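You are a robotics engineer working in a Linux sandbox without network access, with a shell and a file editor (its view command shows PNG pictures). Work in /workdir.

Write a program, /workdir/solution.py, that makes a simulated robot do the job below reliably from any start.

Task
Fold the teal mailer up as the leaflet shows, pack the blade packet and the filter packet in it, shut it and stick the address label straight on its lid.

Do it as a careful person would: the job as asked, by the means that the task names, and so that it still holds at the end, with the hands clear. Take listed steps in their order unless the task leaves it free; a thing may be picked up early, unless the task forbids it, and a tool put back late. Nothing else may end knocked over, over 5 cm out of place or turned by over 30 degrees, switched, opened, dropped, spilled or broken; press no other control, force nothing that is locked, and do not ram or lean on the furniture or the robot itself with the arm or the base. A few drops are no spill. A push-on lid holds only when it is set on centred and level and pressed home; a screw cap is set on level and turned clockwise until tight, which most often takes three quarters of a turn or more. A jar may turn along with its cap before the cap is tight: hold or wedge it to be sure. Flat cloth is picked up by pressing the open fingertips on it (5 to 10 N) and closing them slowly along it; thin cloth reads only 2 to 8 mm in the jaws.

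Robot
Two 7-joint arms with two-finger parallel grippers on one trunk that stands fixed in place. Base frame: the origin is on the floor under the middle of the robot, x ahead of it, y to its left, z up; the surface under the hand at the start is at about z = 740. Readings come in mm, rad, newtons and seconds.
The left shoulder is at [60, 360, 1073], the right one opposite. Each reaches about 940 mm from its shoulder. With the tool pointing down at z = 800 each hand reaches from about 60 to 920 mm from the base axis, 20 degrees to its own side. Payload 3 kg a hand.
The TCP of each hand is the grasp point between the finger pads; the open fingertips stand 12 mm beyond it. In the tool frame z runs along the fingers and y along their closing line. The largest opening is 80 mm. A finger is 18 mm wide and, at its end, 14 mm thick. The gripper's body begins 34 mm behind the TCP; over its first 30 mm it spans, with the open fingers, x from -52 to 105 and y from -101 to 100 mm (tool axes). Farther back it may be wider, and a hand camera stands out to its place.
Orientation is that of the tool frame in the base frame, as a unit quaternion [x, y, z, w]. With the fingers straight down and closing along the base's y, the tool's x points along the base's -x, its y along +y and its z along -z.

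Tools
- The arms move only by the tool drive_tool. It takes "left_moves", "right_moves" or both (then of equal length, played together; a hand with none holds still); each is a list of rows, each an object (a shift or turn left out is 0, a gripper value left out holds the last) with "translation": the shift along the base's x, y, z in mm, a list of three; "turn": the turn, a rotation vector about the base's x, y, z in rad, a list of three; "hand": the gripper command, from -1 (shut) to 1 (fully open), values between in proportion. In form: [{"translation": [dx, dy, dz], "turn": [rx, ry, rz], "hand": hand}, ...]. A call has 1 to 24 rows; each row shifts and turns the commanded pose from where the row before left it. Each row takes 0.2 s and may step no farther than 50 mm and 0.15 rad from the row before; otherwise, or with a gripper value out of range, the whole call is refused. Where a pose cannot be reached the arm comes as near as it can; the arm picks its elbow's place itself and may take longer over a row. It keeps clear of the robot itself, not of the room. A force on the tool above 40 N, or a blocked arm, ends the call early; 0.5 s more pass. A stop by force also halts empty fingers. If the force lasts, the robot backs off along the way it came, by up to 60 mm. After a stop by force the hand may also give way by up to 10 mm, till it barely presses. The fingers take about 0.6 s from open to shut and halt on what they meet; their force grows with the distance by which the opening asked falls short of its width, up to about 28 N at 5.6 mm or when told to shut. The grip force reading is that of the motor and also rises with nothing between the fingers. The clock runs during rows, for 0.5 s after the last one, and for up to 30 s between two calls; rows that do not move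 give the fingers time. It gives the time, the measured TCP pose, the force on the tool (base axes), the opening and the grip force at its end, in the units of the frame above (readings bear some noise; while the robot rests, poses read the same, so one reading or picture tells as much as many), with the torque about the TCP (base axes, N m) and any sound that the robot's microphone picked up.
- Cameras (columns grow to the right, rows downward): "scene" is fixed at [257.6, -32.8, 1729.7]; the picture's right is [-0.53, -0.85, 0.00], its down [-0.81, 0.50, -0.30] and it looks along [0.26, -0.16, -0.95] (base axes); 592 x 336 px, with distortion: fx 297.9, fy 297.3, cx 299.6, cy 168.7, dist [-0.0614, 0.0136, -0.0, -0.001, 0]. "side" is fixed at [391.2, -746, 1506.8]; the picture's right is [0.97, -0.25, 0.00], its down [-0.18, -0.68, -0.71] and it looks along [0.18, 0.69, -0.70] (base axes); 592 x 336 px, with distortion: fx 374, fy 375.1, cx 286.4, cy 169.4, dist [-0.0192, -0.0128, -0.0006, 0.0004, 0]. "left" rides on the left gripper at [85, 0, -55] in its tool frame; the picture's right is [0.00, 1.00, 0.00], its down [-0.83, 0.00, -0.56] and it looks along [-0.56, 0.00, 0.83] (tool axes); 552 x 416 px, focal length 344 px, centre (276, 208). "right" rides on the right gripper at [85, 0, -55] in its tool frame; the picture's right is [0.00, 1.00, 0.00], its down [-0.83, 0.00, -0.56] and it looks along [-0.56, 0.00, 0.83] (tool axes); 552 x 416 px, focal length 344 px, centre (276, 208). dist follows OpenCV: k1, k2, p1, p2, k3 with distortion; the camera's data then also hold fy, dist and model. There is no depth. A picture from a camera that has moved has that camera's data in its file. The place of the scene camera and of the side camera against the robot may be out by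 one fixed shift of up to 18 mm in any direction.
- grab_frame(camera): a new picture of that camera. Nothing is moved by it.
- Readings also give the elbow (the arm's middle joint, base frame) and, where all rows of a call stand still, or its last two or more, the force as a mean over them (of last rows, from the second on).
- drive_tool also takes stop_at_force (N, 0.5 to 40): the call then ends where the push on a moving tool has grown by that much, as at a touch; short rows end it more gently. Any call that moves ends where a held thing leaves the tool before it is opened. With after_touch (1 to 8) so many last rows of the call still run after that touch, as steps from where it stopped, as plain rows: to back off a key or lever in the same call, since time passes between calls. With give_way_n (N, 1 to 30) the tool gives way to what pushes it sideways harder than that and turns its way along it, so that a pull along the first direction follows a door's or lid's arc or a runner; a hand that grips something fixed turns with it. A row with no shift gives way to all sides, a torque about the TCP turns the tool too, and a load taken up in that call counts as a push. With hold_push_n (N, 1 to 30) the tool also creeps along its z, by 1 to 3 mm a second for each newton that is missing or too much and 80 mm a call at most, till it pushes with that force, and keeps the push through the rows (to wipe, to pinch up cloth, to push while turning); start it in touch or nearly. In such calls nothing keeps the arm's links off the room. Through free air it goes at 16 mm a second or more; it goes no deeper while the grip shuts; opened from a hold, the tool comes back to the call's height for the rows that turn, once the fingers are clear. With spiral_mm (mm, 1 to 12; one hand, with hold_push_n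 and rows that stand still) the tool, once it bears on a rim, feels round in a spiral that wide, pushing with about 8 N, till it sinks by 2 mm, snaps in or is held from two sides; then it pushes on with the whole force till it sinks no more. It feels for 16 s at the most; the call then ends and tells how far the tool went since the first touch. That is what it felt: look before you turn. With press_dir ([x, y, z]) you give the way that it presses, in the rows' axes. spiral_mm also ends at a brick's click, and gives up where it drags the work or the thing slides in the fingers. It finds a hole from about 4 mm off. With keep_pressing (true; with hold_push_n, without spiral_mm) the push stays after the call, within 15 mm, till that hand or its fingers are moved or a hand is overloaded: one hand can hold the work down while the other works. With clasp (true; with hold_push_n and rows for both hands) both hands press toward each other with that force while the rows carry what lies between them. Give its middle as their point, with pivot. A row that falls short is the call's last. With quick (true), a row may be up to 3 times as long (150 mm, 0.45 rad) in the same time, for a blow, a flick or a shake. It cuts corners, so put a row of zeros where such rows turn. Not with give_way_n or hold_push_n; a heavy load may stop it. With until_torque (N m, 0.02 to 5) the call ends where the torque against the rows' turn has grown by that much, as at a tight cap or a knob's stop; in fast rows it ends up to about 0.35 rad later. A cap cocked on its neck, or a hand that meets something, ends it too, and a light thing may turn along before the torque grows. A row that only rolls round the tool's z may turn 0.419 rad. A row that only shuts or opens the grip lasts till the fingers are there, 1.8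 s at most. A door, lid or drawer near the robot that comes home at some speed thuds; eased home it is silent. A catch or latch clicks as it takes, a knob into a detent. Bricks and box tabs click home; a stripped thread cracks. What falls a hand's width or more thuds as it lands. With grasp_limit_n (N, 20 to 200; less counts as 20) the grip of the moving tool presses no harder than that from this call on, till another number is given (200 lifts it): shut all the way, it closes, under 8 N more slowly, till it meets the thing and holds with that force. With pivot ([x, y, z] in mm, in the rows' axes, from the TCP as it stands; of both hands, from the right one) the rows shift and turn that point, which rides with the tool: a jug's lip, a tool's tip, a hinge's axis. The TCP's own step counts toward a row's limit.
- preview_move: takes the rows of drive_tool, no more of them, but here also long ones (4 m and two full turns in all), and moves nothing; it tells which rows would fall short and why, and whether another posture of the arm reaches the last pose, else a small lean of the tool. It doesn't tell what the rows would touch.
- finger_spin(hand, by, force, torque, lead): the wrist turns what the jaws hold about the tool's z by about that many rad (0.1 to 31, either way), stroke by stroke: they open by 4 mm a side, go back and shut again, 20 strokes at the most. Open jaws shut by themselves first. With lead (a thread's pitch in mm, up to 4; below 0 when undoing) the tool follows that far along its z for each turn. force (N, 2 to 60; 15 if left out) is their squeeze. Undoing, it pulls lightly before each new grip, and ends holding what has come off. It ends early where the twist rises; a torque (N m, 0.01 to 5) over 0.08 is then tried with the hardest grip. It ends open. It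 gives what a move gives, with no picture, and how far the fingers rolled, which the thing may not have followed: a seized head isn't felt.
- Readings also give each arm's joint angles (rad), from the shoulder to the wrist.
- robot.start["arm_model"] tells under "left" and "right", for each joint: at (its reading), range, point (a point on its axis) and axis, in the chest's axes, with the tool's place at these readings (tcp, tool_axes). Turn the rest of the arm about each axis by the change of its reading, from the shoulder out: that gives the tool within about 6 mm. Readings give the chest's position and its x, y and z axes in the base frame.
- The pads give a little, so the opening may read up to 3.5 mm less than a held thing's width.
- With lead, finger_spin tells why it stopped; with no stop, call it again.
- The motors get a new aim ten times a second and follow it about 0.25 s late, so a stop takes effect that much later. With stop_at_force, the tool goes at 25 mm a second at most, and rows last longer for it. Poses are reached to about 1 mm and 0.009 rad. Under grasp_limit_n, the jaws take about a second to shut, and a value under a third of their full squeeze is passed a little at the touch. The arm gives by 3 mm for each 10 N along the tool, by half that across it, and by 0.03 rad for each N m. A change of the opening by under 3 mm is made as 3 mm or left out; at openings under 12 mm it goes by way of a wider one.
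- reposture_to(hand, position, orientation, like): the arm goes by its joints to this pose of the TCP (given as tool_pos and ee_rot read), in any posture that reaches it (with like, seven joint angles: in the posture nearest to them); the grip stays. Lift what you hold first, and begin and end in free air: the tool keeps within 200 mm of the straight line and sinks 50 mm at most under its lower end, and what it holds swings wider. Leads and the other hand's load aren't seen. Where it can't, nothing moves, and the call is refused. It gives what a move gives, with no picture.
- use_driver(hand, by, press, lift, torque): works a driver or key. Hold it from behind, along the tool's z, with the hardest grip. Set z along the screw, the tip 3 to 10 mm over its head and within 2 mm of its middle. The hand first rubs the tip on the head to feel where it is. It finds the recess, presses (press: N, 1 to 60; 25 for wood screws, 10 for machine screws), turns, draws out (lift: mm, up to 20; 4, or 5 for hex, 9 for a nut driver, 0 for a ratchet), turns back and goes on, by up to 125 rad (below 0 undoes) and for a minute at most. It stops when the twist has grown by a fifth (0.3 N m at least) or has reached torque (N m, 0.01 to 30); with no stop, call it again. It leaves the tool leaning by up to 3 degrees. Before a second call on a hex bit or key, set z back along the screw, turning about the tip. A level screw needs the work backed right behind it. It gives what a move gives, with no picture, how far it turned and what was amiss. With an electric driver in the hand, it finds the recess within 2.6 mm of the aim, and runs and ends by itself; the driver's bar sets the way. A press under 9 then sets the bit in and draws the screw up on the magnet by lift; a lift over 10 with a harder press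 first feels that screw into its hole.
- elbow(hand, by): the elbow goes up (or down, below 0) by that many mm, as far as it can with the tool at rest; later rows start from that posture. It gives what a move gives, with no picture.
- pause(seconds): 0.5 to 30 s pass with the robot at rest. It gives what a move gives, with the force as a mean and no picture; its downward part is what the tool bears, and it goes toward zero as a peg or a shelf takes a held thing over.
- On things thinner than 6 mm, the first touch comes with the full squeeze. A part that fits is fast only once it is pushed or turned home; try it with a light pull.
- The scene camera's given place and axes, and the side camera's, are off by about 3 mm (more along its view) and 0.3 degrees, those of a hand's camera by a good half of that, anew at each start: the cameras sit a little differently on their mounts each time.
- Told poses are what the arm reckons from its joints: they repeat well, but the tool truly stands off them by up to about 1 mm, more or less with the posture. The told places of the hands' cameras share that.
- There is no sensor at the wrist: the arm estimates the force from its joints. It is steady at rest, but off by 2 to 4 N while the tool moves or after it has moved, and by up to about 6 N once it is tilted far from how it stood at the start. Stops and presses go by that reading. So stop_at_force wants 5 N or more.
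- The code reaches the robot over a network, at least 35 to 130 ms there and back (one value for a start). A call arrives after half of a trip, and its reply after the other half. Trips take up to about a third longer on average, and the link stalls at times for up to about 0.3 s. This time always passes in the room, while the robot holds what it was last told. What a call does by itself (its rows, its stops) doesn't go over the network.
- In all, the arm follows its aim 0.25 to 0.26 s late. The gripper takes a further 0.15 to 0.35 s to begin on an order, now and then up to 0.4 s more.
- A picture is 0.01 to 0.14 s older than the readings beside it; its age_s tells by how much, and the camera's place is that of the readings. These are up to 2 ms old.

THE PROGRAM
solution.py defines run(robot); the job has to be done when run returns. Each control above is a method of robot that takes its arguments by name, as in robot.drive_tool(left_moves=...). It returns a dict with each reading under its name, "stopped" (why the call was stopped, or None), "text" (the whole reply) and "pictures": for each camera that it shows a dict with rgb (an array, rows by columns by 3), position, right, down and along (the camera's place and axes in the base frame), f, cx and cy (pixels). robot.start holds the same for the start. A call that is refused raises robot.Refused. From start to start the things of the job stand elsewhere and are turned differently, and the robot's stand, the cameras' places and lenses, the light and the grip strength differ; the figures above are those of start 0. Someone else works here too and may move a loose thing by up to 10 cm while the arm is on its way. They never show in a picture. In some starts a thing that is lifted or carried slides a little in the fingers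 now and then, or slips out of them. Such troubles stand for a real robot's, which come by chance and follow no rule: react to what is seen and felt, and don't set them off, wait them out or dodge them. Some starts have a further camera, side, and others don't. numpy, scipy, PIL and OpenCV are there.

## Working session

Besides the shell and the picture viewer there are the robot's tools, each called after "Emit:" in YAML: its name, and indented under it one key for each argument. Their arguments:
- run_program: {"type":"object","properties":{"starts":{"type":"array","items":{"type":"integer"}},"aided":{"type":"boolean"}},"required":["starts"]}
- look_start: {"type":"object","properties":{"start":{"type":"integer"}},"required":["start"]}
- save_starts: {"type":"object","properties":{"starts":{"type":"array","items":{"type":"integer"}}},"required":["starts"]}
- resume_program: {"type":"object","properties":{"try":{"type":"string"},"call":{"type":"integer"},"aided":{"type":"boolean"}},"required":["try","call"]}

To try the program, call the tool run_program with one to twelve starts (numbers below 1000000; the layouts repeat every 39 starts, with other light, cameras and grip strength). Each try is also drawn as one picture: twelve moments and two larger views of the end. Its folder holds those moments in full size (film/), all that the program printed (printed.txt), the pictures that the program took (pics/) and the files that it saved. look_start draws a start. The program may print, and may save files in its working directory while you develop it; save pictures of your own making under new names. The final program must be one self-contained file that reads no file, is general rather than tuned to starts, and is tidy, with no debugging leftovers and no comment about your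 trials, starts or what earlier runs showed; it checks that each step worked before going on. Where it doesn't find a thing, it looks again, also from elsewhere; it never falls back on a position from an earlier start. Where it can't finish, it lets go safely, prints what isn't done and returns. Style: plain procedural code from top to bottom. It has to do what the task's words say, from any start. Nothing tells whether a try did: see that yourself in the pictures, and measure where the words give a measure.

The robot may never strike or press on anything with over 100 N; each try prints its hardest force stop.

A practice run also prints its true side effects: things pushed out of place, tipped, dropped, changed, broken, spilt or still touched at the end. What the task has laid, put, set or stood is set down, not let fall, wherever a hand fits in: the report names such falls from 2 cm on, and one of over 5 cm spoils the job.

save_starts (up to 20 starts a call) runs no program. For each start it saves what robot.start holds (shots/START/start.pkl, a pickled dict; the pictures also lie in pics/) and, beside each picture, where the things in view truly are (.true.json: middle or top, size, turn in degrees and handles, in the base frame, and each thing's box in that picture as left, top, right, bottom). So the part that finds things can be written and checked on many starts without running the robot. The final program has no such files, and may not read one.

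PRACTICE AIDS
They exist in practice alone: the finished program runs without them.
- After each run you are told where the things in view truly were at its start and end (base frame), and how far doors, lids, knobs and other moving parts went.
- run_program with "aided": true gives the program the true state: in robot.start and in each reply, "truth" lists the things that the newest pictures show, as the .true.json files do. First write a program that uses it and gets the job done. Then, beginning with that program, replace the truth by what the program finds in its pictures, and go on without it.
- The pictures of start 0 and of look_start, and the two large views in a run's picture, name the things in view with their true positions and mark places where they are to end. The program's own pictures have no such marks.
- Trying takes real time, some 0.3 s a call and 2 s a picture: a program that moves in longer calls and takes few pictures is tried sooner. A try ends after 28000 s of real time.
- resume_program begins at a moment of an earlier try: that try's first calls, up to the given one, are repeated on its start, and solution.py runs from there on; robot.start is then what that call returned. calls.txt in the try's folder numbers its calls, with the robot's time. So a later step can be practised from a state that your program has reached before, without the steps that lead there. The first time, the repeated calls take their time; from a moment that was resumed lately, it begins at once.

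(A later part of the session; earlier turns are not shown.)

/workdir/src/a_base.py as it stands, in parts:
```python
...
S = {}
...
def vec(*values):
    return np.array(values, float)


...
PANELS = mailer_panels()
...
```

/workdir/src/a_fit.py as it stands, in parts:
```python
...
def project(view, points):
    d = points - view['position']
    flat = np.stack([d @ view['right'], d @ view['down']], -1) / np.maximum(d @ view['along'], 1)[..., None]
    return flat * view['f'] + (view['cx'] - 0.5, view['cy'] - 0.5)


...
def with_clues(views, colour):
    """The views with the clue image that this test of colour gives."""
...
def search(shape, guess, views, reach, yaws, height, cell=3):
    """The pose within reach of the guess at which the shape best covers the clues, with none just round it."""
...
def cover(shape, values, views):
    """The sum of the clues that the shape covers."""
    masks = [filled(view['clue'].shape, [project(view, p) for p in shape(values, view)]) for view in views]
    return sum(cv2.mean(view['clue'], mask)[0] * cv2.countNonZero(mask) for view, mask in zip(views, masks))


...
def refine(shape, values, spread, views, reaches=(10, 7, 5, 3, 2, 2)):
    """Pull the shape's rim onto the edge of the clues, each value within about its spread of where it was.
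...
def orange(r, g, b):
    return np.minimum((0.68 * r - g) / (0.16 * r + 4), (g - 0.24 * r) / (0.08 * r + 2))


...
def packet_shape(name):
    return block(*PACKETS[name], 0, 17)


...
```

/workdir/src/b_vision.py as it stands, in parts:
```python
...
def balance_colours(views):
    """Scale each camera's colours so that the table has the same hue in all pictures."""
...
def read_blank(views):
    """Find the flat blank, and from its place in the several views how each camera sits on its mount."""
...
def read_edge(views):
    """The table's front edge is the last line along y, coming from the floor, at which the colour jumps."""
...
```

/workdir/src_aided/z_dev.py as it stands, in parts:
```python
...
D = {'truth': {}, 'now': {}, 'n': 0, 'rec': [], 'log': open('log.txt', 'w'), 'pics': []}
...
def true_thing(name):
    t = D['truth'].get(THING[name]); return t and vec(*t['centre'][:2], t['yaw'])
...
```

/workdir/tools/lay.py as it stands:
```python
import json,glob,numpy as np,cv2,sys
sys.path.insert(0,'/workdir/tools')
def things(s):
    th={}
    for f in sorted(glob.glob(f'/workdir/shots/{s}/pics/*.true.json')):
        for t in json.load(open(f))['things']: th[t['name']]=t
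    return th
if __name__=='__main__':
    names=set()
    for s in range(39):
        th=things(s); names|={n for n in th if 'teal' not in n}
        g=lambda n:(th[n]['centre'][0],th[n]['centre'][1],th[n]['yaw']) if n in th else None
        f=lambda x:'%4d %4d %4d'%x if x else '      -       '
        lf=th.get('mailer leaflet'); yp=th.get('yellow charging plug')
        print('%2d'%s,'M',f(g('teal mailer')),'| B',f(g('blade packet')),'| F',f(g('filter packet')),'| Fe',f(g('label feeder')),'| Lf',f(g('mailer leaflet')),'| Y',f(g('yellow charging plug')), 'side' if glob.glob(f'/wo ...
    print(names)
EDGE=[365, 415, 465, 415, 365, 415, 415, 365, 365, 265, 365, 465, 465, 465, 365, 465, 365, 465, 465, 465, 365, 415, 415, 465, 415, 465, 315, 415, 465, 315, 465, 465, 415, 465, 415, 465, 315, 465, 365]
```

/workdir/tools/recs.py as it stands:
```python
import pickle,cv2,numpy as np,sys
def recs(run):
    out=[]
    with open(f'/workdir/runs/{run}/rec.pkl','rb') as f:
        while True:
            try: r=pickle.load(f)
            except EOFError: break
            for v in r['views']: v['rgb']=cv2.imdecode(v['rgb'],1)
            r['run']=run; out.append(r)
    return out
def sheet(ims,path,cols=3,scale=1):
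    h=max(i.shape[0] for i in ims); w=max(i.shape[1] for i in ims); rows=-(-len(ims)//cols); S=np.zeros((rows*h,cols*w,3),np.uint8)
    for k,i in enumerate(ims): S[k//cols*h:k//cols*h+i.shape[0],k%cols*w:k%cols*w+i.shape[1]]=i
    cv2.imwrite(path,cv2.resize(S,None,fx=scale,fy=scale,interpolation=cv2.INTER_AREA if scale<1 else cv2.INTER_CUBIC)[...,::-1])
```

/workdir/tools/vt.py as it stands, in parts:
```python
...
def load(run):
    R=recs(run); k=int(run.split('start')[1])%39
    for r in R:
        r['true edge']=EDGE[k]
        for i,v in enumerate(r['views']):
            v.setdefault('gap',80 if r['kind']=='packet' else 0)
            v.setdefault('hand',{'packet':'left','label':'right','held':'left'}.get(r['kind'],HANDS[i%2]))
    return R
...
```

```bash
cd /workdir; sed -n 1,330p src/c_steps.py
```

```text
# ---------------------------------------------------------------- moving the mailer

def mid_lane(yaw):
    """The pose at which the flat blank, turned to this yaw, lies in the middle of the free part of the table."""
    corners = placed(vec(0, 0, yaw), [corner for *_, outline in PANELS.values() for corner in outline])
    middle = (corners.min(0) + corners.max(0)) / 2
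    return vec(S['edge'] + 188 - middle[0], S['lane'] - middle[1], yaw)


def route(goal, turn):
    """The poses through which the mailer goes to the goal while it turns by so much."""
    yaw = S['pose']['mailer'][2]
    if abs(turn) < 10:
        return [goal]
    return [mid_lane(yaw + k * turn) for k in np.linspace(0, 1, int(abs(turn) / 12) + 2)] + [goal]


def riding(hand, poses, lift=0):
    """The waypoints that keep a hand in its place on the mailer as that goes through these poses."""
    p, R, way = tip(hand), attitude(hand), []
    for pose in poses:
        use_frame(pose)
        way.append(at(p + raised(lift), R))
    use_frame(S['pose']['mailer'])
    return way


def now_at(pose):
    S['pose']['mailer'] = vec(*pose)
    use_frame(pose)


def feeder_rim():
    corners = placed(S['pose']['feeder'], [(-60, 59), (-60, -59), (-25, -83), (25, -83), (60, -59), (60, 59)])
    return np.concatenate([np.linspace(a, b, 20) for a, b in zip(corners, np.roll(corners, 1, 0))])


def feeder_reach(x0, x1):
    """The largest y that the feeder and its label take up between these two x."""
    x, y = feeder_rim().T
    return max(y[(x > x0) & (x < x1)], default=-1000)


def room_for_caging():
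    u, v, _ = np.array([to_frame(vec(x, y, TABLE)) for x, y in feeder_rim()]).T
    u, v = u * side('right'), np.abs(v - 125)
    return not ((u < 250) & (v < 35) | (u < 168) & (v < 118)).any()


def skim(hands):
    """Feel for the table with the fingertips and leave them just clear of it, lower than the card's top."""
    move_pressing({hand: shifted(hand) for hand in hands}, 5, rest=4)
    if any(tip(hand)[2] + attitude(hand).apply(finger_points())[:, 2].min() > 2.2 for hand in hands):
        raise Trouble('a finger has come down on the card')
    level = {hand: tip(hand) + raised(1.4) for hand in hands}
    move({hand: shifted(hand, raised(4)) for hand in hands}, rest=1)
    move({hand: at(level[hand], attitude(hand)) for hand in hands})


def nudge_from_feeder():
    """Push the flat blank away from the feeder by the end of a back ear, with the hand leaning clear of the feeder."""
    s = side('right')
    R = tool(0, 30, 180, s)
    stand_by('left', *to_base((0, 60, 0))[:2], 380)
    arrive('right', vec(s * 152, 72, 110), R, 0, NUDGING, out=0)
    check_still_there()
    move({'right': at(vec(s * 152, 72, 7), R)}, step=20)
    skim(['right'])
    move({'right': shifted('right', (-s * 68, 0, 0))}, step=8)
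    move({'right': [shifted('right', (s * 3, 0, 5)), shifted('right', raised(100))]})
    now_at((*to_base((-s * 60, 0, 0))[:2], S['pose']['mailer'][2]))


def push_flat(goal):
    """Cage the flat blank between fingertips in the notches behind its back ears, and slide it."""
    R = {hand: tool(0, s=side(hand)) for hand in HANDS}

    def in_notches(u, v, z):
        return {hand: at(vec(side(hand) * u, v, z), R[hand], 0) for hand in HANDS}

    for hand in HANDS:
        repose(hand, in_notches(160, 125, 220)[hand], CAGING)
    move(in_notches(132, 125, 110))
    check_still_there()
    move(in_notches(132, 125, 2.5), step=20)
    skim(HANDS)
    move({hand: at(vec(side(hand) * 122, 121.5, tip(hand)[2]), R[hand]) for hand in HANDS}, step=5)
    slack = 1.5 if goal[2] < 0 else 4.5
    poses = route(goal + (18, 0, 0), wrap(goal[2] - S['pose']['mailer'][2])) + [goal - (slack, 0, 0)]
    move({hand: riding(hand, poses) for hand in HANDS}, step=7, turn=0.05)
    now_at(goal)
    move({hand: [shifted(hand, (side(hand) * 4, 0, 3)), shifted(hand, (side(hand) * 4, 0, 100))] for hand in HANDS})


def carry(hand, goal, lift=12, turn=0):
    """Lift the pinched mailer a little and set it down at the goal."""
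    way = [shifted(hand, raised(lift))] + riding(hand, route(goal, turn), lift)
    move({hand: way}, step=15, turn=0.09, rest=2)
    now_at(goal)
    move({hand: shifted(hand, raised(-lift))}, step=6, rest=2)
    check_card(hand)


def turn_round(hand, panel, goal):
    """Turn the mailer end for end by its raised front wall or tuck flap."""
    s = side(hand)
    spot = (-s * 40, -91) if panel == 'front' else (-s * 30, 247)
    lean, posture = (20, TURNING) if S['edge'] < 440 else (6, TURNING_FAR)
    slope = 90 - S['folds']['front'] if panel == 'front' else S['folds']['tuck'] - 90
    pinch(hand, on_panel(panel, S['folds'], spot), about_u(slope) * tool(180, lean, 0, s), posture, out=0)
    way = -OUTWARD[hand]
    carry(hand, goal, 20, way * ((goal[2] - S['pose']['mailer'][2]) * way % 360))
    let_go(hand)
    look()


def pinch_front(hand, u):
    s, fold = side(hand), S['folds']['front']
    p = on_panel('front', S['folds'], (s * u, -88))
    pinch(hand, p, about_u(90 - fold) * tool(0, 26, 0, s), PINCHING_WALL)


def pinch_tuck(hand, u, lean, posture):
    s, fold = side(hand), S['folds']['tuck']
    pinch(hand, on_panel('tuck', {'tuck': fold}, (s * u, 240)), about_u(fold - 90) * tool(0, lean, 0, s), posture)


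def nearer_hand():
    return 'left' if S['lane'] > 0 else 'right'


def bring(x, y, yaw, within=(5, 12, 3)):
    """Have the mailer at this pose, by whatever handle it offers so far."""
    goal = vec(x, y, yaw)
    miss = goal - S['pose']['mailer']
    miss[2] = wrap(miss[2])
    for _ in range(5):
        if (np.abs(miss) <= within).all():
            return
        handle = 'front' if S['folds']['front'] > 60 else 'tuck' if S['folds']['tuck'] > 60 else None
        if handle is None:
            push_flat(goal) if room_for_caging() else nudge_from_feeder()
            look()
        elif abs(miss[2]) > 90:
            turn_round(nearer_hand(), handle, goal)
        else:
            pinch_front('left', 45) if handle == 'front' else pinch_tuck('left', 20, 20, PINCHING_TUCK)
            carry('left', goal)
            let_go('left')
            look()
        miss = goal - S['pose']['mailer']
        miss[2] = wrap(miss[2])
    raise Trouble('the mailer does not go where it is put')


# ---------------------------------------------------------------- folding

def bring_over_edge(panel, within=(3, 12, 3)):
    """Have the front wall or the tuck flap overhang the table's edge, and leave room before the robot's stand."""
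    end = S['edge'] - min(26, S['edge'] - STAND - 82)
    bring(*((end + 110.3, S['lane'], -90) if panel == 'front' else (end + 267.7, S['lane'], 90)), within)


def fold_at_edge(panel):
    """Fold the front wall or the tuck flap up from below, where it overhangs the table's edge."""
    bring_over_edge(panel)
    holder = nearer_hand()
    hand = OTHER[holder]
    e, hold, end, most = (-1, 28, -110.3, 137) if panel == 'front' else (1, 146.6, 267.7, 176)
    u, R = 32 * side(hand), tool(-90 * e, 44, 90 * e)
    low = R if S['edge'] > STAND + 125 else tool(-90 * e, 37, 90 * e)

    def under(fold):
        turned = low if fold < 10 else R
        return touching(panel, {panel: fold}, (u, end - e * np.interp(fold, (0, 25), (5, 11))), turned), turned

    def sweep(folds, step):
        move({hand: [at(*under(fold)) for fold in folds]}, step, rest=2)

    entry = under(0)[0] + (0, 4 * e, 0)
    arrive(hand, entry + low.apply([0, 0, -110]), low, 0, UNDER_EDGE)
    hold_down(holder, (12 * side(holder), hold), tool(90 * e, 42, -90 * e), 80, 24, HOLDING_FAR)
    move({hand: at(entry, low)}, step=12)
    sweep(np.linspace(0, 60, 9), 8)
    sweep(np.linspace(60, most, 13), 10)
    if panel == 'front':
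        sweep((145, 152, 159, 163), 2.5)
    dwell(16)
    sweep(np.linspace(max(most, 150), 80 if panel == 'front' else 93, 11), 10)
    move({hand: [shifted(hand, (0, 25 * e, 10)), shifted(hand, (40 * side(hand), 40 * e, 120))],
          holder: [shifted(holder, raised(30)), shifted(holder, raised(120))]})
    look({panel: 92, ('front ear', 1): -29, ('front ear', -1): -29} if panel == 'front' else {panel: 104})


def fold_wing(hand):
    """Lift the lid by its tuck flap, get a finger under the wing, lay the lid down again and fold the wing."""
    bring_over_edge('tuck', (12, 14, 5))
    s, holder = side(hand), OTHER[hand]
    wing, R = ('wing', s), tool(180, 46, 0, s)

    def sweep(first, last, step):
        folds = np.linspace(first, last, 8)
        spots = [(s * 114, np.interp(fold, (40, 90), (180, 166))) for fold in folds]
        move({hand: [at(touching(wing, {wing: fold}, spot, R), R) for fold, spot in zip(folds, spots)]}, step)

    arrive(hand, vec(s * 190, 150, 140), tool(180, 30, 0, s), 0, HOOKING, out=20)
    pinch_tuck(holder, 20, 20, PINCHING_TUCK)
    flat = swung(holder, (0, 216.6, CARD / 2), about_u(8))
    move({holder: shifted(holder, raised(45)), hand: at(vec(s * 160, 180, 60), R)}, step=15)
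    move({hand: [at(vec(s * 150, 180, 10), R), at(vec(s * 111, 180, 10), R)]}, step=12)
    move({holder: flat}, step=5)
    press(holder, 14, keep=True)
    sweep(45, 100, 12)
    sweep(100, 156, 12)
    dwell(12)
    sweep(156, 90, 15)
    move({hand: [shifted(hand, (s * 20, 0, 10)), shifted(hand, (s * 50, 0, 100))]})
    let_go(holder)
    look({wing: 95})


def fold_back_wall():
    """Tip the lid over the table's edge, then push it up into a tent, so the back wall folds and the lid lies back."""
    overhang = 35
    pinch_tuck('left', 15, 22, LIFTING_TUCK)
    carry('left', vec(S['edge'] + 112 + overhang, S['lane'], 90), 6)
    hold_down('right', (6 * side('right'), -31), tool(-90, 18, -175), 0, 22, HOLDING_BASE)
    offset, R = tip('left') - vec(0, 216.6, CARD / 2), attitude('left')

    def tent(back, slope, wrist):
        crease = on_panel('lid', {'back': back, 'lid': slope - back}, (0, 216.6))
        return at(crease + about_u(wrist).apply(offset), about_u(wrist) * R)

    def on_edge(back):
        a = np.radians(back)
        return -np.degrees(np.arctan2(58 * np.sin(a), 58 + overhang - 58 * np.cos(a)))

    seesaw = [tent(back, on_edge(back), wrist) for back, wrist in ((4, -4), (8, -8), (12, -12), (16, -15), (20, -17))]
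    move_pressing({'left': seesaw}, 7, step=2)
    move({'left': [tent(30, -30, -20), tent(45, -30, -22), tent(60, -27, -24)]}, step=4, rest=1)
    move({'left': [tent(80, -21, -24), tent(100, -12, -22), tent(120, -3, -18), tent(139, 5, -14)]}, step=8)
    dwell(15)
    move({'left': [tent(120, 2, -10), tent(100, 0, -5), tent(80, 2, 0)]}, step=10, rest=2)
    let_go('left')
    move({'right': shifted('right', raised(110))}, step=25)
    look({'back': 73, 'lid': -80, 'tuck': 94})


def bring_for_side(room):
    """Have the mailer near the middle, with so much room between its centre and the feeder."""
    x = min(550, S['edge'] + 235)
    bring(x, max(-40, feeder_reach(x - 70, x + 130) + 262, feeder_reach(x - 30, x + 45) + room), 90, (12, 15, 4))


def fold_back_ear(hand):
    s = side(hand)
    ear = ('back ear', s)

    def holding(fold):
        Rp, tp = panel_frames({'back': 86, ear: fold})[ear]
        return tp + Rp @ vec(s * 114, 91, 0), pointing(Rp @ vec(-s * 0.15, -1, 0), Rp @ vec(s, 0, 0))

    start = S['folds'][ear]
    p, R = holding(start)
    wide = p + (0, (86 - S['folds']['back']) * 0.6, 0)
    arrive(hand, wide + raised(80), R, 56, PINCHING_EAR)
    move({hand: at(wide, R)}, step=20)
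    move({hand: at(p, R, 0)}, rest=4)
    check_card(hand)
    move({hand: [at(*holding(fold)) for fold in np.linspace(start, 135, 10)[1:]]}, rest=2)
    dwell(4)
    move({hand: [at(*holding(fold)) for fold in (120, 105, 90, 80)]})
    grip(hand, 24)
    S['holding'].discard(hand)
    move({hand: shifted(hand, raised(70))})


def fold_front_ear(hand):
    s = side(hand)
    ear, R = ('front ear', s), tool(-90, 10, 0, s)
    folds = [-40] + list(range(-25, 141, 15)) + [152]
    way = [touching(ear, {'front': S['folds']['front'], ear: fold}, (s * 122, -87), R, 5 * (fold == -40))
           for fold in folds]
    move({hand: at(way[0] + raised(80), R, 0)})
    move({hand: at(way[0], R)}, step=25)
    move({hand: [at(p, R) for p in way[1:]]}, step=12, rest=2)
    dwell(3)
    move({hand: [at(p, R) for p in way[-2:6:-1]] + [at(way[7] + (s * 4, 0, 70), R)]}, step=20)


def fold_ears(hand):
    bring_for_side(240)
    s, holder = side(hand), OTHER[hand]
    pinch_front(holder, 56 if hand == 'left' else 52)
    press(holder, 10, keep=True)
    fold_back_ear(hand)
    fold_front_ear(hand)
    let_go(holder)
    look({('back ear', s): 78, ('front ear', s): 85})


def pinch_back_upright(hand):
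    s = side(hand)

    def holding(fold):
        return on_panel('back', {'back': fold}, (s * 83, 90)), about_u(fold - 90) * tool(0, 32, 0, s)

    pinch(hand, *holding(min(S['folds']['back'] + 3, 89)), PINCHING_WALL, 40, out=20)
    move({hand: at(*holding(89))}, step=4, rest=1)


def raise_flap(hand, pivot):
    """Tip the mailer with the holding hand, get a finger under the side flap, set it down and push the flap up."""
    s, holder = side(hand), OTHER[hand]

    def corner(u, z, lean):
        k = np.radians(lean)
        return at(vec(s * (u + 14 * np.cos(k)), -8, z - 14 * np.sin(k)), tool(-90, lean, 0, s), 0)

    def arc(radius, fold, lean):
        return corner(88 + radius * np.cos(np.radians(fold)), radius * np.sin(np.radians(fold)), lean)

    repose(hand, corner(240, 210, 41), ROLLING)
    move({hand: corner(225, 125, 41)})
    flat = shifted(holder)
    tilt = np.degrees((120 if pivot > 100 else 108) / (pivot + 208))
    move({holder: swung(holder, (-s * pivot, 0, 0), about((0, -s, 0), tilt)), hand: corner(222, 66, 41)}, step=12)
    move({hand: arc(107, 38, 41)}, step=12)
    move({holder: flat}, step=5)
```

```bash
cd /workdir; sed -n 330,600p src/c_steps.py; cat src/d_run.py src/z_dev.py
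```

```text
    move({holder: flat}, step=5)
    press(holder, 8, keep=True)
    move({hand: [arc(104, fold, 41 * (90 - fold) / 52) for fold in np.linspace(46, 90, 6)]}, step=12)


def roll_flap(hand):
    """Roll the upright flap over the ears, squeeze it shut and press its tabs into their slots."""
    s = side(hand)

    def astride(u, z, gap):
        return at(vec(s * u, -8, z), tool(-90, s=s), gap)

    move({hand: [astride(91, 98, 10), astride(82, 85, 26), astride(77, 68, 42)]}, step=6)
    move({hand: [astride(77, 50, 42), astride(79, 36, 34), astride(82, 28, 26)]}, step=5)
    move({hand: astride(82, 21, 26)}, step=3, rest=2)
    for u, gap in ((82, 16), (84.5, 0), (84, 13)):
        move({hand: astride(u, 20, gap)}, rest=3)
    press(hand, 12)
    for gap in (7, 14):
        grip(hand, gap)
        press(hand, 20)
    move({hand: shifted(hand, raised(4), 24)}, rest=3)
    move({hand: shifted(hand, raised(80))})


def fold_side(hand):
    bring_for_side(395 if hand == 'right' else 240)
    s, holder = side(hand), OTHER[hand]
    first = not side_locked(holder)
    if first:
        pinch_back_upright(holder)
    else:
        pinch_front(holder, 52)
    press(holder, 8 if first else 10, keep=True)
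    raise_flap(hand, 208 if first else 88)
    roll_flap(hand)
    let_go(holder)
    look({(name, s): 90 for name in ('outer', 'top', 'inner', 'front ear', 'back ear')} | {'back': 89, 'front': 88})


def ears_in(hand):
    return min(S['folds'][name, side(hand)] for name in ('front ear', 'back ear')) > 55


def side_locked(hand):
    outer, top, inner = (S['folds'][name, side(hand)] for name in ('outer', 'top', 'inner'))
    return outer > 80 and outer + top + inner > 255


# ---------------------------------------------------------------- packing and shutting

def take_packet(name, across, camera, lean=0):
    """Grip a packet across its width (0) or length (90) with the left hand, its camera near this azimuth."""
    use_frame((0, 0, 0))
    x, y, yaw = S['pose'][name]
    camera += wrap(yaw + across - camera, 180)
    R = tool(camera, lean, camera)
    move({'left': at(vec(x, y, max(130, tip('left')[2] - 100)), R, 80)})
    move({'left': at(vec(x, y, 130), R)})
    x, y, yaw = check_packet(name)
    camera += wrap(yaw + across - camera, 180)
    R, S['width'] = tool(camera, lean, camera), PACKETS[name][across == 0]
    move({'left': [at(vec(x, y, 50), R, min(80, S['width'] + 24)), at(vec(x, y, 6), R)]}, step=20)
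    grip('left', 0, 4)
    check_packet_held()


def check_packet_held():
    if abs(reading('left', 'finger_gap') - S['width'] + 1) > 5:
        raise Trouble('the packet is not in the fingers')
    S['holding'].add('left')


def set_packet_down(p, R):
    move({'left': [at(p + raised(35), R), at(p, R)]}, step=15, rest=1)
    check_packet_held()
    grip('left', S['width'] + 7, 4)
    S['holding'].clear()
    move({'left': shifted('left', raised(115))}, step=30)


def far_back(name):
    return S['pose'][name][0] > S['edge'] + 300


def lies_handy(name):
    """Whether a packet is out of the mailer's way and can be gripped any way round."""
    return placed(S['pose'][name], footprint(name))[:, 1].min() > S['lane'] + 236 and not far_back(name)


def move_aside(name):
    """Lay a packet on bare table beside the lane, with its long side along x."""
    x, y = free_spot(name)
    across = 90 if name == 'filter' and abs(wrap(S['pose'][name][2], 180)) > 45 else 0
    lean = 12 * far_back(name)
    take_packet(name, across, 180, lean)
    R = tool(180 - across, lean, 180 - across)
    move({'left': shifted('left', raised(36))}, step=20)
    move({'left': at(vec(x, y, 42), R)}, step=30)
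    set_packet_down(vec(x, y, 7), R)
    S['pose'][name] = vec(x, y, 0)
    check_packet(name)


def bring_for_packing():
    x = min(535, S['edge'] + 215)
    bring(x, max(-40, feeder_reach(x - 100, x + 200) + 170), 90, (15, 20, 6))


def pack(name):
    """Lay the blade packet along the back wall, or the filter packet in front of it."""
    mailer = S['pose']['mailer']
    camera, v = (0, 2) if name == 'blade' else (90, -14)
    take_packet(name, camera, mailer[2] + camera)
    use_frame(mailer)
    R = tool(camera)
    move({'left': shifted('left', raised(94))}, step=30)
    move({'left': at(vec(0, v, 100), R)}, step=30)
    set_packet_down(vec(0, v, 17), R)
    if name == 'blade':
        R = tool(90)
        move({'left': at(vec(0, -32, 127), R, 40)})
        move({'left': [at(vec(0, -32, 50), R), at(vec(0, -32, 16.5), R)]}, step=20)
        move({'left': at(vec(0, 2, 16.5), R)}, step=6, rest=1)
        move({'left': [shifted('left', (0, -5, 0)), shifted('left', (0, -5, 120))]}, step=30)
    S['pose'][name] = vec(*to_base((0, 28 if name == 'blade' else v, 0))[:2], mailer[2])
    check_packet(name)
    look()


def packed(name):
    use_frame(S['pose']['mailer'])
    u, v, _ = np.abs(to_frame(vec(*S['pose'][name][:2], TABLE)))
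    return u < 60 and v < 40


def raise_lid():
    """With the left hand on the side wall, swing the lid up by its tuck flap and open the flap out a little."""
    s = side('right')

    def holding(lid, slope):
        folds = {'back': 91, 'lid': lid, 'tuck': slope - 91 - lid}
        return on_panel('tuck', folds, (s * 28, 234)), about_u(slope - 90) * tool(0, 12, 0, s)

    wall, R = vec(-s * 79, -36, 67.5), tool(0, 48, 0, -s)
    arrive('left', wall + (-s * 10, 0, 50), R, 0, PINCHING_WALL, out=20)
    move({'left': at(wall + raised(3), R)}, step=15)
    press('left', 16, 6, keep=True)
    folds = S['folds']
    start = folds['back'] + folds['lid'] - 91
    p, R = holding(start, folds['back'] + folds['lid'] + folds['tuck'])
    arrive('right', p + R.apply([0, 0, -70]), R, 50, PINCHING_TUCK, out=20)
    move({'right': [at(p + R.apply([0, 0, -14]), R), at(p + R.apply([0, 0, -14]), R, 20)]}, step=20, rest=2)
    move({'right': at(p, R)}, step=8)
    grip('right', 0)
    check_card('right')
    lids = [lid for lid in range(-72, 37, 12) if lid > start + 5]
    move({'right': [at(*holding(lid, np.interp(lid, (-72, -48, -36), (110, 126, 128)))) for lid in lids]}, step=15)
    move({'left': [shifted('left', (-s * 6, 0, 12)), shifted('left', (-s * 90, 0, 60))]}, step=20)
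    move({'right': [at(*holding(lid, 128)) for lid in (45, 55)]}, step=12)


def shut_lid():
    """Hold the lid between the left fingers, bend the tuck flap in behind the front wall and press the lid home."""
    bring_for_packing()
    s = side('right')
    R = tool(-90, 34, -90)

    def astride(lid, back=0):
        on_lid, behind = on_panel('lid', {'back': 91, 'lid': lid}, (-s * 25, 154), -CARD / 2), vec(-s * 25, 55.5, 45)
        span = behind - on_lid
        R = about_u(np.degrees(np.arctan2(span[2], span[1]))) * tool(0, 10, 0, -s)
        return (on_lid + behind) / 2 - R.apply([0, 0, back + 1.5]), R, np.linalg.norm(span)

    def on_tuck(lid, tuck, v, gap=0):
        return at(touching('tuck', {'back': 91, 'lid': lid, 'tuck': tuck}, (s * 10, v), R, gap), R, 0)

    def on_lid(lid, gap=0):
        return at(touching('lid', {'back': 91, 'lid': lid}, (s * 10, 203), R, gap), R, 0)

    raise_lid()
    arrive('left', *astride(55, 50), BEHIND_LID)
    move({'left': at(*astride(55, 10))}, step=20)
    move({'left': at(*astride(55))}, step=3)
    let_go('right', 60)
    move({'right': on_tuck(55, 40, 254.6, 25)})
    move({'right': [on_tuck(55, tuck, 254.6) for tuck in (45, 58, 70, 82, 94, 106, 116)]}, step=8, rest=1)
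    move({'left': [at(*astride(lid)) for lid in (60, 65, 70)],
          'right': [on_tuck(lid, 116, v) for lid, v in ((60, 253.6), (65, 248.6), (70, 242.6))]}, step=3, rest=1)
    move({'right': [shifted('right', (0, -18, 8)), shifted('right', (0, -18, 45)), on_lid(70, 10)]}, step=15)
    move({'right': [on_lid(lid) for lid in (70, 76, 82, 88)]}, step=4)
    press('right', 12, 8)
    dwell(10)
    move({'left': shifted('left', attitude('left').apply([0, 0, -80]))}, step=25)
    move({'right': shifted('right', raised(14))}, step=3, rest=3)
    move({'right': shifted('right', raised(120))}, step=15)
    look({'back': 89, 'lid': 91, 'tuck': 90})


# ---------------------------------------------------------------- the label

def in_reach(hand, way):
    rows, _ = rows_for({hand: way}, 1000, 1)
    return 'out of reach' not in S['robot'].preview_move(**{f'{hand}_moves': rows[hand]})['text']


def come_to_label():
    """Find a skew of the right hand and a posture of its arm from which the label can be taken."""
    for skew, posture in LABEL_GRIPS:
        R = about(about_u(-40).apply([0, 0, 1]), skew) * tool(0, 50, -90)
        try:
            repose('right', at(vec(0, -70, 200), R), posture)
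        except Trouble:
            continue
        if in_reach('right', [at(vec(0, v, z), R) for v, z in ((-50, 90), (-50, 72), (-20, 72), (-10, 200))]):
            return R
    raise Trouble('the label is out of reach')


def peel_label():
    """Pinch the end of the label that sticks out of the feeder, and peel it off upwards."""
    use_frame(check_label())
    R = come_to_label()
    move({'right': at(vec(0, -50, 90), R, 24)})
    move({'right': [at(vec(0, -50, 75), R), at(vec(0, -22, 75), R)]}, step=10, rest=1)
    move({'right': at(vec(0, -22, 83), R)}, step=3, rest=1)
    grip('right', 0, 6, grasp_limit_n=20)
    move({'right': [at(vec(0, v, z), R) for v, z in ((-21, 87), (-20, 92), (-17, 103), (-10, 125))]}, step=2, rest=1)
    move({'right': shifted('right', raised(75))})
    return R


def lay_label(R):
    """Lay the label's far end on the lid, press it there, let go of the near end and dab the whole label down."""
    mailer = S['pose']['mailer']
    use_frame(mailer)
    use_frame((*to_base((20, 1, 0))[:2], mailer[2] + 180))
    finger = tool(90, 35, 90)
    repose('left', at(vec(-30, 60, 200), finger), PRESSING_LABEL)
    repose('right', at(vec(60, -40, 220), R), LABEL_GRIPS[0][1])
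    move({'right': at(vec(0, -9, 160), R)}, step=30, rest=2)
    check_label_held()
    move({'right': at(vec(0, -9, 106), R)}, step=10)
    move({'right': at(vec(0, -21, 78), R), 'left': at(vec(0, 30, 110), finger, 0)}, step=4, rest=2)
    move({'left': [at(vec(0, 20, 80), finger), at(vec(0, 20, 66), finger)]}, step=8)
    press('left', 10, 6, keep=True)
    across = R.apply([0, 7, 0])
    move({'right': shifted('right', across * np.sign(across[2]), 14)}, rest=4)
    move({'right': [shifted('right', (0, -30, 0)), shifted('right', (10, -60, 50))]}, step=4)
    move({'left': shifted('left', raised(20)), 'right': shifted('right', (150, 0, 110))}, step=20)
    stand_by('right', *mailer[:2], 330)
    finger = tool(90, 10, 90)
    for v in (19, 31, 6, -6, -19, -31):
        for u in (-10, 10):
            spot = vec(u, v - 7, 61.5 - v / 38)
            move({'left': [shifted('left', raised(9)), at(spot + raised(7), finger), at(spot, finger)]}, step=20)
            press('left', 8, 3)
    move({'left': shifted('left', raised(80))}, step=15)


def stick_label():
    lay_label(peel_label())
    look()
    check_label_stuck()


# ---------------------------------------------------------------- the job

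def ensure(what, done, step, *arguments):
    """Do a step until the pictures show it done; after trouble, back off and look before going on."""
    for _ in range(4):
        if done():
            return
        try:
            step(*arguments)
        except Trouble as trouble:
            print(f'Trouble with {what}: {trouble}')
            withdraw()
            look_again()
    if not done():
        raise Trouble(f'gave up on {what}')


def choose_lane():
    """The y at which the blank and the hands beside it stay clear of the feeder."""
    edge = S['edge']
    return max(-60, feeder_reach(edge, edge + 500) + 252, feeder_reach(edge, edge + 190) + 295)


def fold_mailer():
    folds = S['folds']
    for panel in ('tuck', 'front') if wrap(S['pose']['mailer'][2]) > 0 else ('front', 'tuck'):
        ensure(f'folding the {panel}', lambda: folds[panel] > 78, fold_at_edge, panel)
    ensure('turning the mailer', lambda: wrap(S['pose']['mailer'][2]) > 0, bring_over_edge, 'tuck')
    for hand in HANDS:
        ensure(f'folding the {hand} wing', lambda: folds['wing', side(hand)] > 78, fold_wing, hand)
    ensure('folding the back wall', lambda: folds['back'] > 58, fold_back_wall)
    for hand in HANDS:
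        ensure(f'folding the {hand} ears', lambda: ears_in(hand), fold_ears, hand)
        ensure(f'locking the {hand} side wall', lambda: side_locked(hand), fold_side, hand)


def run(robot):
    S.update(robot=robot, reply=robot.start, aim={}, pressing=set(), holding=set(), pose={},
             folds=dict.fromkeys(PANELS, 0.0))
    take_aim(HANDS)
    use_frame((0, 0, 0))
    todo = ['folding the mailer', 'packing it', 'shutting it', 'labelling it']
    try:
        survey()
        S['lane'] = choose_lane()
        for name in PACKETS:
            ensure(f'making room by the {name} packet', lambda: lies_handy(name), move_aside, name)
        look()
        fold_mailer()
        todo.pop(0)
        bring_for_packing()
        for name in PACKETS:
            ensure(f'packing the {name} packet', lambda: packed(name), pack, name)
        todo.pop(0)
        ensure('shutting the lid', lambda: S['folds']['lid'] > 84, shut_lid)
        todo.pop(0)
        ensure('sticking the label on', lambda: S.get('labelled'), stick_label)
        print('The mailer is folded, packed, shut and labelled.')
    except Trouble as trouble:
        withdraw()
        print(f'Stopped ({trouble}). Not done: {", ".join(todo)}.')

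# ================= development layer: logging, truth
import json, pickle, sys, traceback
D = {'truth': {}, 'now': {}, 'n': 0, 'rec': [], 'log': open('log.txt', 'w'), 'pics': []}
NAMES = {'front': 'front wall', 'back': 'back wall', 'lid': 'lid', 'tuck': 'tuck flap'}
for _s, _n in ((1, 'right'), (-1, 'left')):
    for _k, _v in {'front ear': 'front ear', 'back ear': 'back ear', 'outer': 'outer wall', 'top': 'wall top', 'inner': 'inner wall', 'wing': 'lid wing'}.items(): NAMES[_k, _s] = _n + ' ' + _v
THING = {'blade': 'blade packet', 'filter': 'filter packet', 'feeder': 'label feeder', 'label': 'address label'}
def REPLICA(): return type(S['robot']).__name__ != 'Robot'
def short(k): return k[:2] if isinstance(k, str) else ''.join(w[0] for w in k[0].split()) + '-+'[k[1] > 0]
def fmt(folds): return ' '.join('%s=%.0f' % (short(k), v) for k, v in folds.items() if abs(v) > 2.5)
def true_folds(tr): return {k: tr['teal mailer ' + n]['now'] for k, n in NAMES.items() if 'teal mailer ' + n in tr}
MIDDLE = {'lid': (0, 164.3), 'front': (0, -82.8), 'back': (0, 83.2), 'tuck': (0, 242.2)}
for _s in (1, -1): MIDDLE.update({('front ear', _s): (_s * 108.6, -81.8), ('back ear', _s): (_s * 108.6, 81.7), ('outer', _s): (_s * 117.6, 0), ('top', _s): (_s * 149.9, 0), ('inner', _s): (_s * 181.7, 0), ('wing', _s): (_s * 98.2, 165.1)})
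def true_pose(tr):
    folds = {**true_folds(D['truth']), **true_folds(tr)}; fr = panel_frames(folds); P, Q = [], []
    for k, n in NAMES.items():
        t = tr.get('teal mailer ' + n)
        if t: P.append((fr[k][1] + fr[k][0] @ vec(*MIDDLE[k], 0))[:2]); Q.append(t['centre'][:2])
    if len(P) < 2: return None
    P, Q = np.array(P, float), np.array(Q, float); p, q = (P - P.mean(0)) @ (1, 1j), (Q - Q.mean(0)) @ (1, 1j)
    a = np.angle((q * p.conj()).sum()); c = Q.mean(0) @ (1, 1j) - np.exp(1j * a) * (P.mean(0) @ (1, 1j))
    return vec(c.real, c.imag, np.degrees(a))
def true_thing(name):
    t = D['truth'].get(THING[name]); return t and vec(*t['centre'][:2], t['yaw'])
def log(*a): print(*a, file=D['log'], flush=True)
_call = call
def call(control, **k):
    st = [f for f in traceback.extract_stack() if f.name not in ('call', 'move', 'move_pressing', '<module>', 'run', 'ensure', '<listcomp>')]
    where = '/'.join('%s' % f.name for f in st[-2:]) + ':%d' % st[-1].lineno; D['n'] += 1
    try: r = _call(control, **k)
    except Trouble as t: log(D['n'], where, 'REFUSED', t); raise
    if 'truth' in r: D['now'] = {t['name']: t for t in r['truth']}; D['truth'].update(D['now'])
    s = '%d %.0fs %s' % (D['n'], r['time'], where)
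    for h in HANDS:
        if h + '_moves' in k or k.get('hand') == h or h in S['pressing']:
            p = to_frame(reading(h, 'tool_pos') + Rot.from_quat(reading(h, 'ee_rot')).apply(FINGERTIP))
            s += ' | %s(%.0f %.0f %.0f) F(%.0f %.0f %.0f) g%.1f' % (h[0], *p, *S['axes'].inv().apply(reading(h, 'ft_force')), reading(h, 'finger_gap'))
            s += ' q' + ','.join('%.1f' % x for x in reading(h, 'joint angles'))
    if 'truth' in r:
        tp = true_pose(D['now']); m = D['now'].get('teal mailer')
        if tp is not None: s += ' | box(%.0f %.0f) y%.0f' % (*to_frame(vec(*tp[:2], 740))[:2], tp[2]) + (' z%.0f t%d' % (m['centre'][2] - 740, m['tilt']) if m else '')
        s += ' | ' + fmt(true_folds(D['now']))
    ex = [l for l in r['text'].split('\n') if 'heard' in l or 'out of reach' in l]
    log(s, r['stopped'] or '', *ex)
    if r['stopped'] or any('reach' in l for l in ex): print('   !', D['n'], where, (r['stopped'] or '')[:60], ' '.join(ex)[-110:])
    if REPLICA():
        w = S['robot'].report()
        if '!' in w: print('     ', where, w[w.index('!'):])
    return r
def photograph(hand):
    r = S['robot'].grab_frame(camera=hand); D['n'] += 1
    if 'truth' in r: D['now'].update({t['name']: t for t in r['truth']}); D['truth'].update(D['now'])
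    return None if REPLICA() else {**r['pictures'][hand], 'hand': hand, 'gap': float(reading(hand, 'finger_gap'))}
def record(kind, views, **more):
    if views[0] is None: return
    pics = [{**v, 'rgb': cv2.imencode('.png', np.ascontiguousarray(v['rgb']))[1]} for v in views]
    with open('rec.pkl', 'ab') as f: pickle.dump({'kind': kind, 'n': D['n'], 'views': pics, 'truth': dict(D['truth']), 'now': dict(D['now']), 'pose': dict(S['pose']), 'folds': dict(S['folds']), 'edge': S.get('edge'), **more}, f)
def take_truth(tag):
    S['folds'].update(true_folds(D['truth'])); p = true_pose(D['now']); old = S['pose'].get('mailer', p); S['pose']['mailer'] = p
    print('%d %.0fs %s (%.0f %.0f %.1f) d(%.0f %.0f) %s' % (D['n'], S['reply']['time'], tag, *p, *(p - old)[:2], fmt({k: v for k, v in S['folds'].items() if abs(v - D.get('shown', {}).get(k, 0)) > 4})))
    D['shown'] = dict(S['folds'])
def read_table(views):
    record('table', views); take_truth('table')
    for n in THING: S['pose'][n] = true_thing(n)
    S['edge'] = S['robot'].edge if REPLICA() else EDGES[min(EDGES, key=lambda k: np.abs(k - S['pose']['feeder'][:2]).sum())]
def read_mailer(views, expected):
    record('mailer', views, expected=expected); take_truth(traceback.extract_stack()[-3].name)
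def read_flat(views):
    record('flat', views)
    if np.abs(true_pose(D['now']) - S['pose']['mailer']).max() > 4: raise Trouble('moved')
def read_packet(name, views): record('packet', views, name=name); S['pose'][name] = true_thing(name)
def read_label(views): record('label', views); S['pose']['label'] = true_thing('label')
def read_held_label(views): record('held', views, frame=(S['origin'], S['axes'].as_quat()))
EDGES = {(688, -461): 365, (718, -302): 415, (837, -345): 465, (662, -387): 415, (645, -443): 365, (683, -365): 415, (654, -362): 415, (629, -429): 365, (590, -450): 365, (624, -334): 265, (686, -349): 365, (722, -332): 465, (764, -347): 465, (812, -443): 465, (600, -405): 365, (780, -319): 465, (653, -406): 365, (714, -308): 465, (737, -327): 465, (744, -358): 465, (727, -413): 365, (644, -380): 415, (764, -294): 415, (741, -330): 465, (684, -354): 415, (796, -412): 465, (614, -329): 315, (718, -358): 415, (599, -348): 465, (499, -443): 315, (692, -244): 465, (658, -407): 465, (762, -259): 415, (676, -229): 465, (697, -375): 415, (618, -267): 465, (593, -400): 315, (805, -467): 465, (699, -328): 365}

def setup(robot, edge, lane=None):
    S.update(robot=robot, reply=robot.start, aim={}, pressing=set(), holding=set(), pose={}, folds=dict.fromkeys(PANELS, 0.0), edge=edge)
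    take_aim(HANDS); D['truth'].update({t['name']: t for t in robot.start.get('truth', [])})
    for c in ('scene', 'left', 'right'):
        try: D['truth'].update({t['name']: t for t in robot.grab_frame(camera=c).get('truth', [])})
        except robot.Refused: pass
    D['now'] = dict(D['truth'])
    S['reply'].setdefault('time', 0); take_truth('setup')
    for n in THING: S['pose'][n] = true_thing(n)
    S['lane'] = choose_lane() if lane is None else lane
    use_frame(S['pose']['mailer'])

_run = run
def run(robot):
    try: _run(robot)
    except Exception as e: print('CRASH', repr(e), [(f.name, f.lineno) for f in traceback.extract_tb(e.__traceback__)][-4:])
```

```bash
cd /workdir; cat tools/vt.py tools/t_survey.py tools/t_mailer.py tools/L
```

```text
"""offline harness: loads the dev program without running it"""
import sys,os,pickle,time; sys.path.insert(0,'/workdir/tools')
from recs import *
os.makedirs('/tmp/vt',exist_ok=True); os.chdir('/tmp/vt')
src=''.join(open(f'/workdir/src/{n}.py').read() for n in ('a_base','a_fit','b_vision','c_steps','d_run'))
exec(compile(src,'sol','exec'),globals())
real={k:v for k,v in globals().items() if k.startswith('read_') or k=='call'}
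exec(compile(open('/workdir/src/z_dev.py').read(),'dev','exec'),globals())
globals().update(real)
from lay import EDGE
S.update(balance=dict.fromkeys(HANDS,np.float32([1,1,1])),mount=dict.fromkeys(HANDS,vec(0,0)))
FULL=['055_start0','055_start31','055_start26','055_start33','054_start23']
SURV=[f'056_start{k}' for k in (48,68,75,77,74,69,53,41,50,58,61,64)]
def load(run):
    R=recs(run); k=int(run.split('start')[1])%39
    for r in R:
        r['true edge']=EDGE[k]
        for i,v in enumerate(r['views']):
            v.setdefault('gap',80 if r['kind']=='packet' else 0)
            v.setdefault('hand',{'packet':'left','label':'right','held':'left'}.get(r['kind'],HANDS[i%2]))
    return R
def truth_of(r):
    D['truth']=r['truth']; return true_pose(r['now']),{**dict.fromkeys(PANELS,0.0),**true_folds(r['truth'])}
def overlay(v,shape,vals,box=(140,380,130,420),z=2,clue=False,tv=None):
    im=np.dstack([np.uint8(127+127*v['clue'])]*3) if clue else np.uint8(255*(v['rgb']/255)**0.7)
    im=cv2.resize(im,None,fx=z,fy=z,interpolation=cv2.INTER_CUBIC)
    for val,col in ((tv,(0,255,0)),(vals,(255,0,255))):
        if val is None: continue
        P=shape(val,v); sh,n=rim_points(P,v)
        for p in sh@project(v,np.vstack(P)): cv2.circle(im,tuple(np.round((p+.5)*z-.5).astype(int).tolist()),1,col,-1)
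    return im[box[0]*z:box[1]*z,box[2]*z:box[3]*z]
exec(open('/workdir/tools/vt.py').read())
ims=[]
for run in SURV+FULL:
    R=load(run); r=R[0]; V=r['views']; D['truth']=r['truth']; S.update(pose={},balance={},folds=dict.fromkeys(PANELS,0.0),hoped={})
    balance_colours(V); read_blank(V); read_edge(V); read_label(V[1:2],vec(S['edge']+280,-350,-90),180); s=run[9:]+' e %.1f'%(S['edge']-r['true edge'])
    for n in PACKETS:
        read_packet(n,[V[0],V[2]],vec(S['edge']+240,240,0),220); e=S['pose'][n]-true_thing(n); s+=' %s(%.0f %.0f %.0f %.2f)'%(n[0],*e[:2],wrap(e[2],180),S['match'])
    read_clutter(V[0]); S['lane']=choose_lane(); s+=' lane %.0f'%S['lane']
    im=np.full((500,560,3),255,np.uint8); px=lambda p:(int(p[0]-S['edge']+20),int(p[1]-40))
    for p in S['clutter']: cv2.circle(im,px(p),2,{13:(255,150,0),70:(200,0,0),300:(0,0,0)}[int(p[2])],-1)
    t0=time.time()
    for n in PACKETS:
        th=surroundings(n); pose=S['pose'][n]; g0,r0=best_grip(n,pose,th,True); g,rm=best_grip(n,pose,th,False)
        s+=' | plain %.0f best %.0f t%d l%s s%d g%d'%(r0,rm,g['turn'],g['lean'],g['spot'][0],g['gap'])
        for p in at_pose(pose,tool(g['turn'],*g['lean']).apply(hand_points(g['gap']))+g['spot']): cv2.circle(im,px(p),1,(0,0,255),-1)
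        cv2.polylines(im,[np.int32([px(p) for p in at_pose(pose,np.c_[rectangle(*np.outer(PACKETS[n],(-.5,.5)).ravel()),np.zeros(4)])])],True,(0,160,0),2)
        try:
            S['pose'][n]=free_spot(n,g); s+=' ->%d,%d'%(S['pose'][n][0]-S['edge'],S['pose'][n][1]-S['lane'])
            cv2.polylines(im,[np.int32([px(p) for p in at_pose(S['pose'][n],np.c_[rectangle(*np.outer(PACKETS[n],(-.5,.5)).ravel()),np.zeros(4)])])],True,(255,0,255),2)
        except Trouble: s+=' NOSPOT'
    for p in th[th[:,2]<5]: cv2.circle(im,px(p),1,(0,150,150),-1)
    cv2.putText(im,run[9:],(5,25),0,1,(0,0,0),2); ims.append(im); print(s,'%.1fs'%(time.time()-t0),flush=True)
sheet(ims,'/workdir/out/a.png',6,0.55)
exec(open('/workdir/tools/vt.py').read())
cv2.setNumThreads(1)
mode=sys.argv[1]; rng=np.random.default_rng(0); M=[]
for run in sys.argv[2:] or FULL:
    R=[r for r in load(run) if r['kind']=='mailer']
    for i,r in enumerate(R):
        pose,folds=truth_of(r)
        prior,hoped=r['folds'],r['expected']
        if mode=='next':
            if i+1==len(R) or not R[i+1]['expected']: continue
            prior,hoped=folds,R[i+1]['expected']
        if any(n[0]=='outer' for n in hoped): prior={**prior,**{n:v for n,v in hoped.items() if 'ear' in n[0] and mode!='next'}}; hoped={n:v for n,v in hoped.items() if n[0] in('outer','top','inner','b')}
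        t0=time.time(); f=fit_mailer(pose+rng.uniform(-1,1,3)*(70,70,25),prior,hoped,r['views'],105,40); M.append(S['match'])
        if f is None: print(run,r['n'],'NONE'); continue
        e=f[0]-pose; e[2]=wrap(e[2]); fe={n:f[1][n]-folds[n] for n in FOLDS}
        if np.abs(e).max()>4.5 or max(map(abs,fe.values()))>8: print(run,r['n'],np.round(e,1),'%.2f'%S['match'],' '.join('%s=%.0f(%.0f)'%(short(n),f[1][n],folds[n]) for n,x in fe.items() if abs(x)>6),flush=True)
print(mode,'%.1fs'%(time.time()-t0),np.round(np.percentile(M,[0,5,50,100]),2))
#!/bin/bash
awk -v a=$2 -v b=$3 '$1>=a && $1<=b' /workdir/runs/$1/log.txt | sed 's/ q[-0-9.,]*//g' | cut -c1-${4:-190}
```

```bash
cd /workdir; cat > /tmp/t1.py <<'E'
exec(open('/workdir/tools/vt.py').read())
R=load('055_start26'); r=R[0]; V=r['views']; D['truth']=r['truth']; S.update(pose={},balance={},folds=dict.fromkeys(PANELS,0.0),hoped={})
balance_colours(V); read_blank(V); read_edge(V); print(S['edge'],true_thing('filter'))
ims=[]
for v in with_clues([V[0],V[2]],orange):
    tv=true_thing('filter'); c=project(v,vec(*tv[:2],750)); print(c, cover(packet_shape('filter'),tv,[v]), refine(packet_shape('filter'),tv,[20,20,20],[v],(6,4,3,2)))
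    print(search(packet_shape('filter'),vec(S['edge']+240,240,0),[v],220,np.arange(-90,91,6),17,2))
    ims+=[v['rgb'],np.dstack([np.uint8(127+127*v['clue'])]*3)]
sheet(ims,'/workdir/out/a.png',2,1)
E
OMP_NUM_THREADS=1 python /tmp/t1.py
```

```text
314.4979901394534 [383. 232. -21.]
[402.55170304 152.9396734 ] -1371.674184709322 (array([381.27362222, 230.71065977, -20.26656833]), np.float64(0.2948717948717949))
[596.49799014 440.          72.        ]
[103.04244744  79.17189141] -42.42052056027751 (array([381.74527127, 230.86144457, -20.73430284]), np.float64(0.8494623655913979))
[384.49799014 232.         -18.        ]
```

View /workdir/out/a.png

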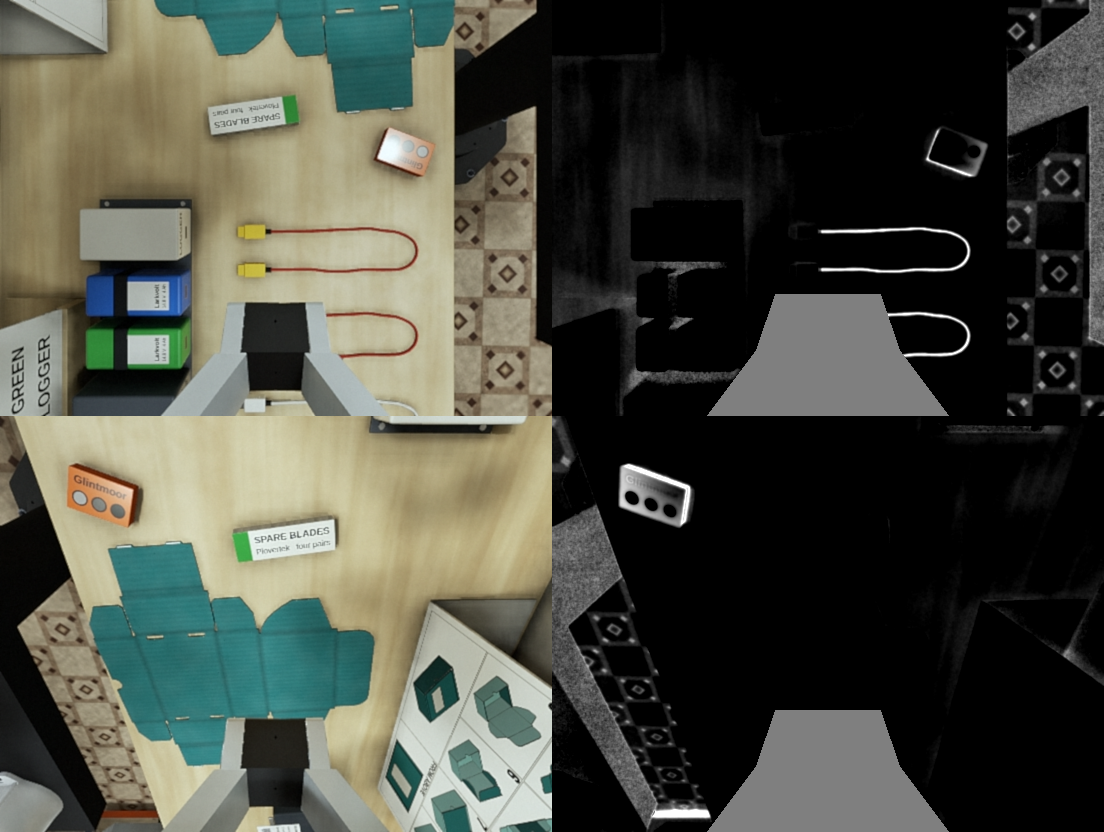

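```bash
cd /workdir; python - <<'E'
import re
p='src/a_fit.py'; s=open(p).read()
s=s.replace("""    return np.minimum((0.68 * r - g) / (0.16 * r + 4), (g - 0.24 * r) / (0.08 * r + 2))
""","""    return np.minimum.reduce([(r - 1.98 * g + b) / (0.08 * r + 4), (r - g - 8) / 12, (g - 0.24 * r) / (0.08 * r + 2)])
""")
open(p,'w').write(s)
E
OMP_NUM_THREADS=1 python /tmp/t1.py
```

```text
314.4979901394534 [383. 232. -21.]
[402.55170304 152.9396734 ] 1042.6817656970234 (array([381.24652986, 230.77150082, -20.65186478]), np.float64(0.922077922077922))
[382.49799014 232.         -18.        ]
[103.04244744  79.17189141] 2710.3566013470404 (array([381.61115068, 231.07461552, -20.50500564]), np.float64(1.0))
[384.49799014 232.         -18.        ]
```

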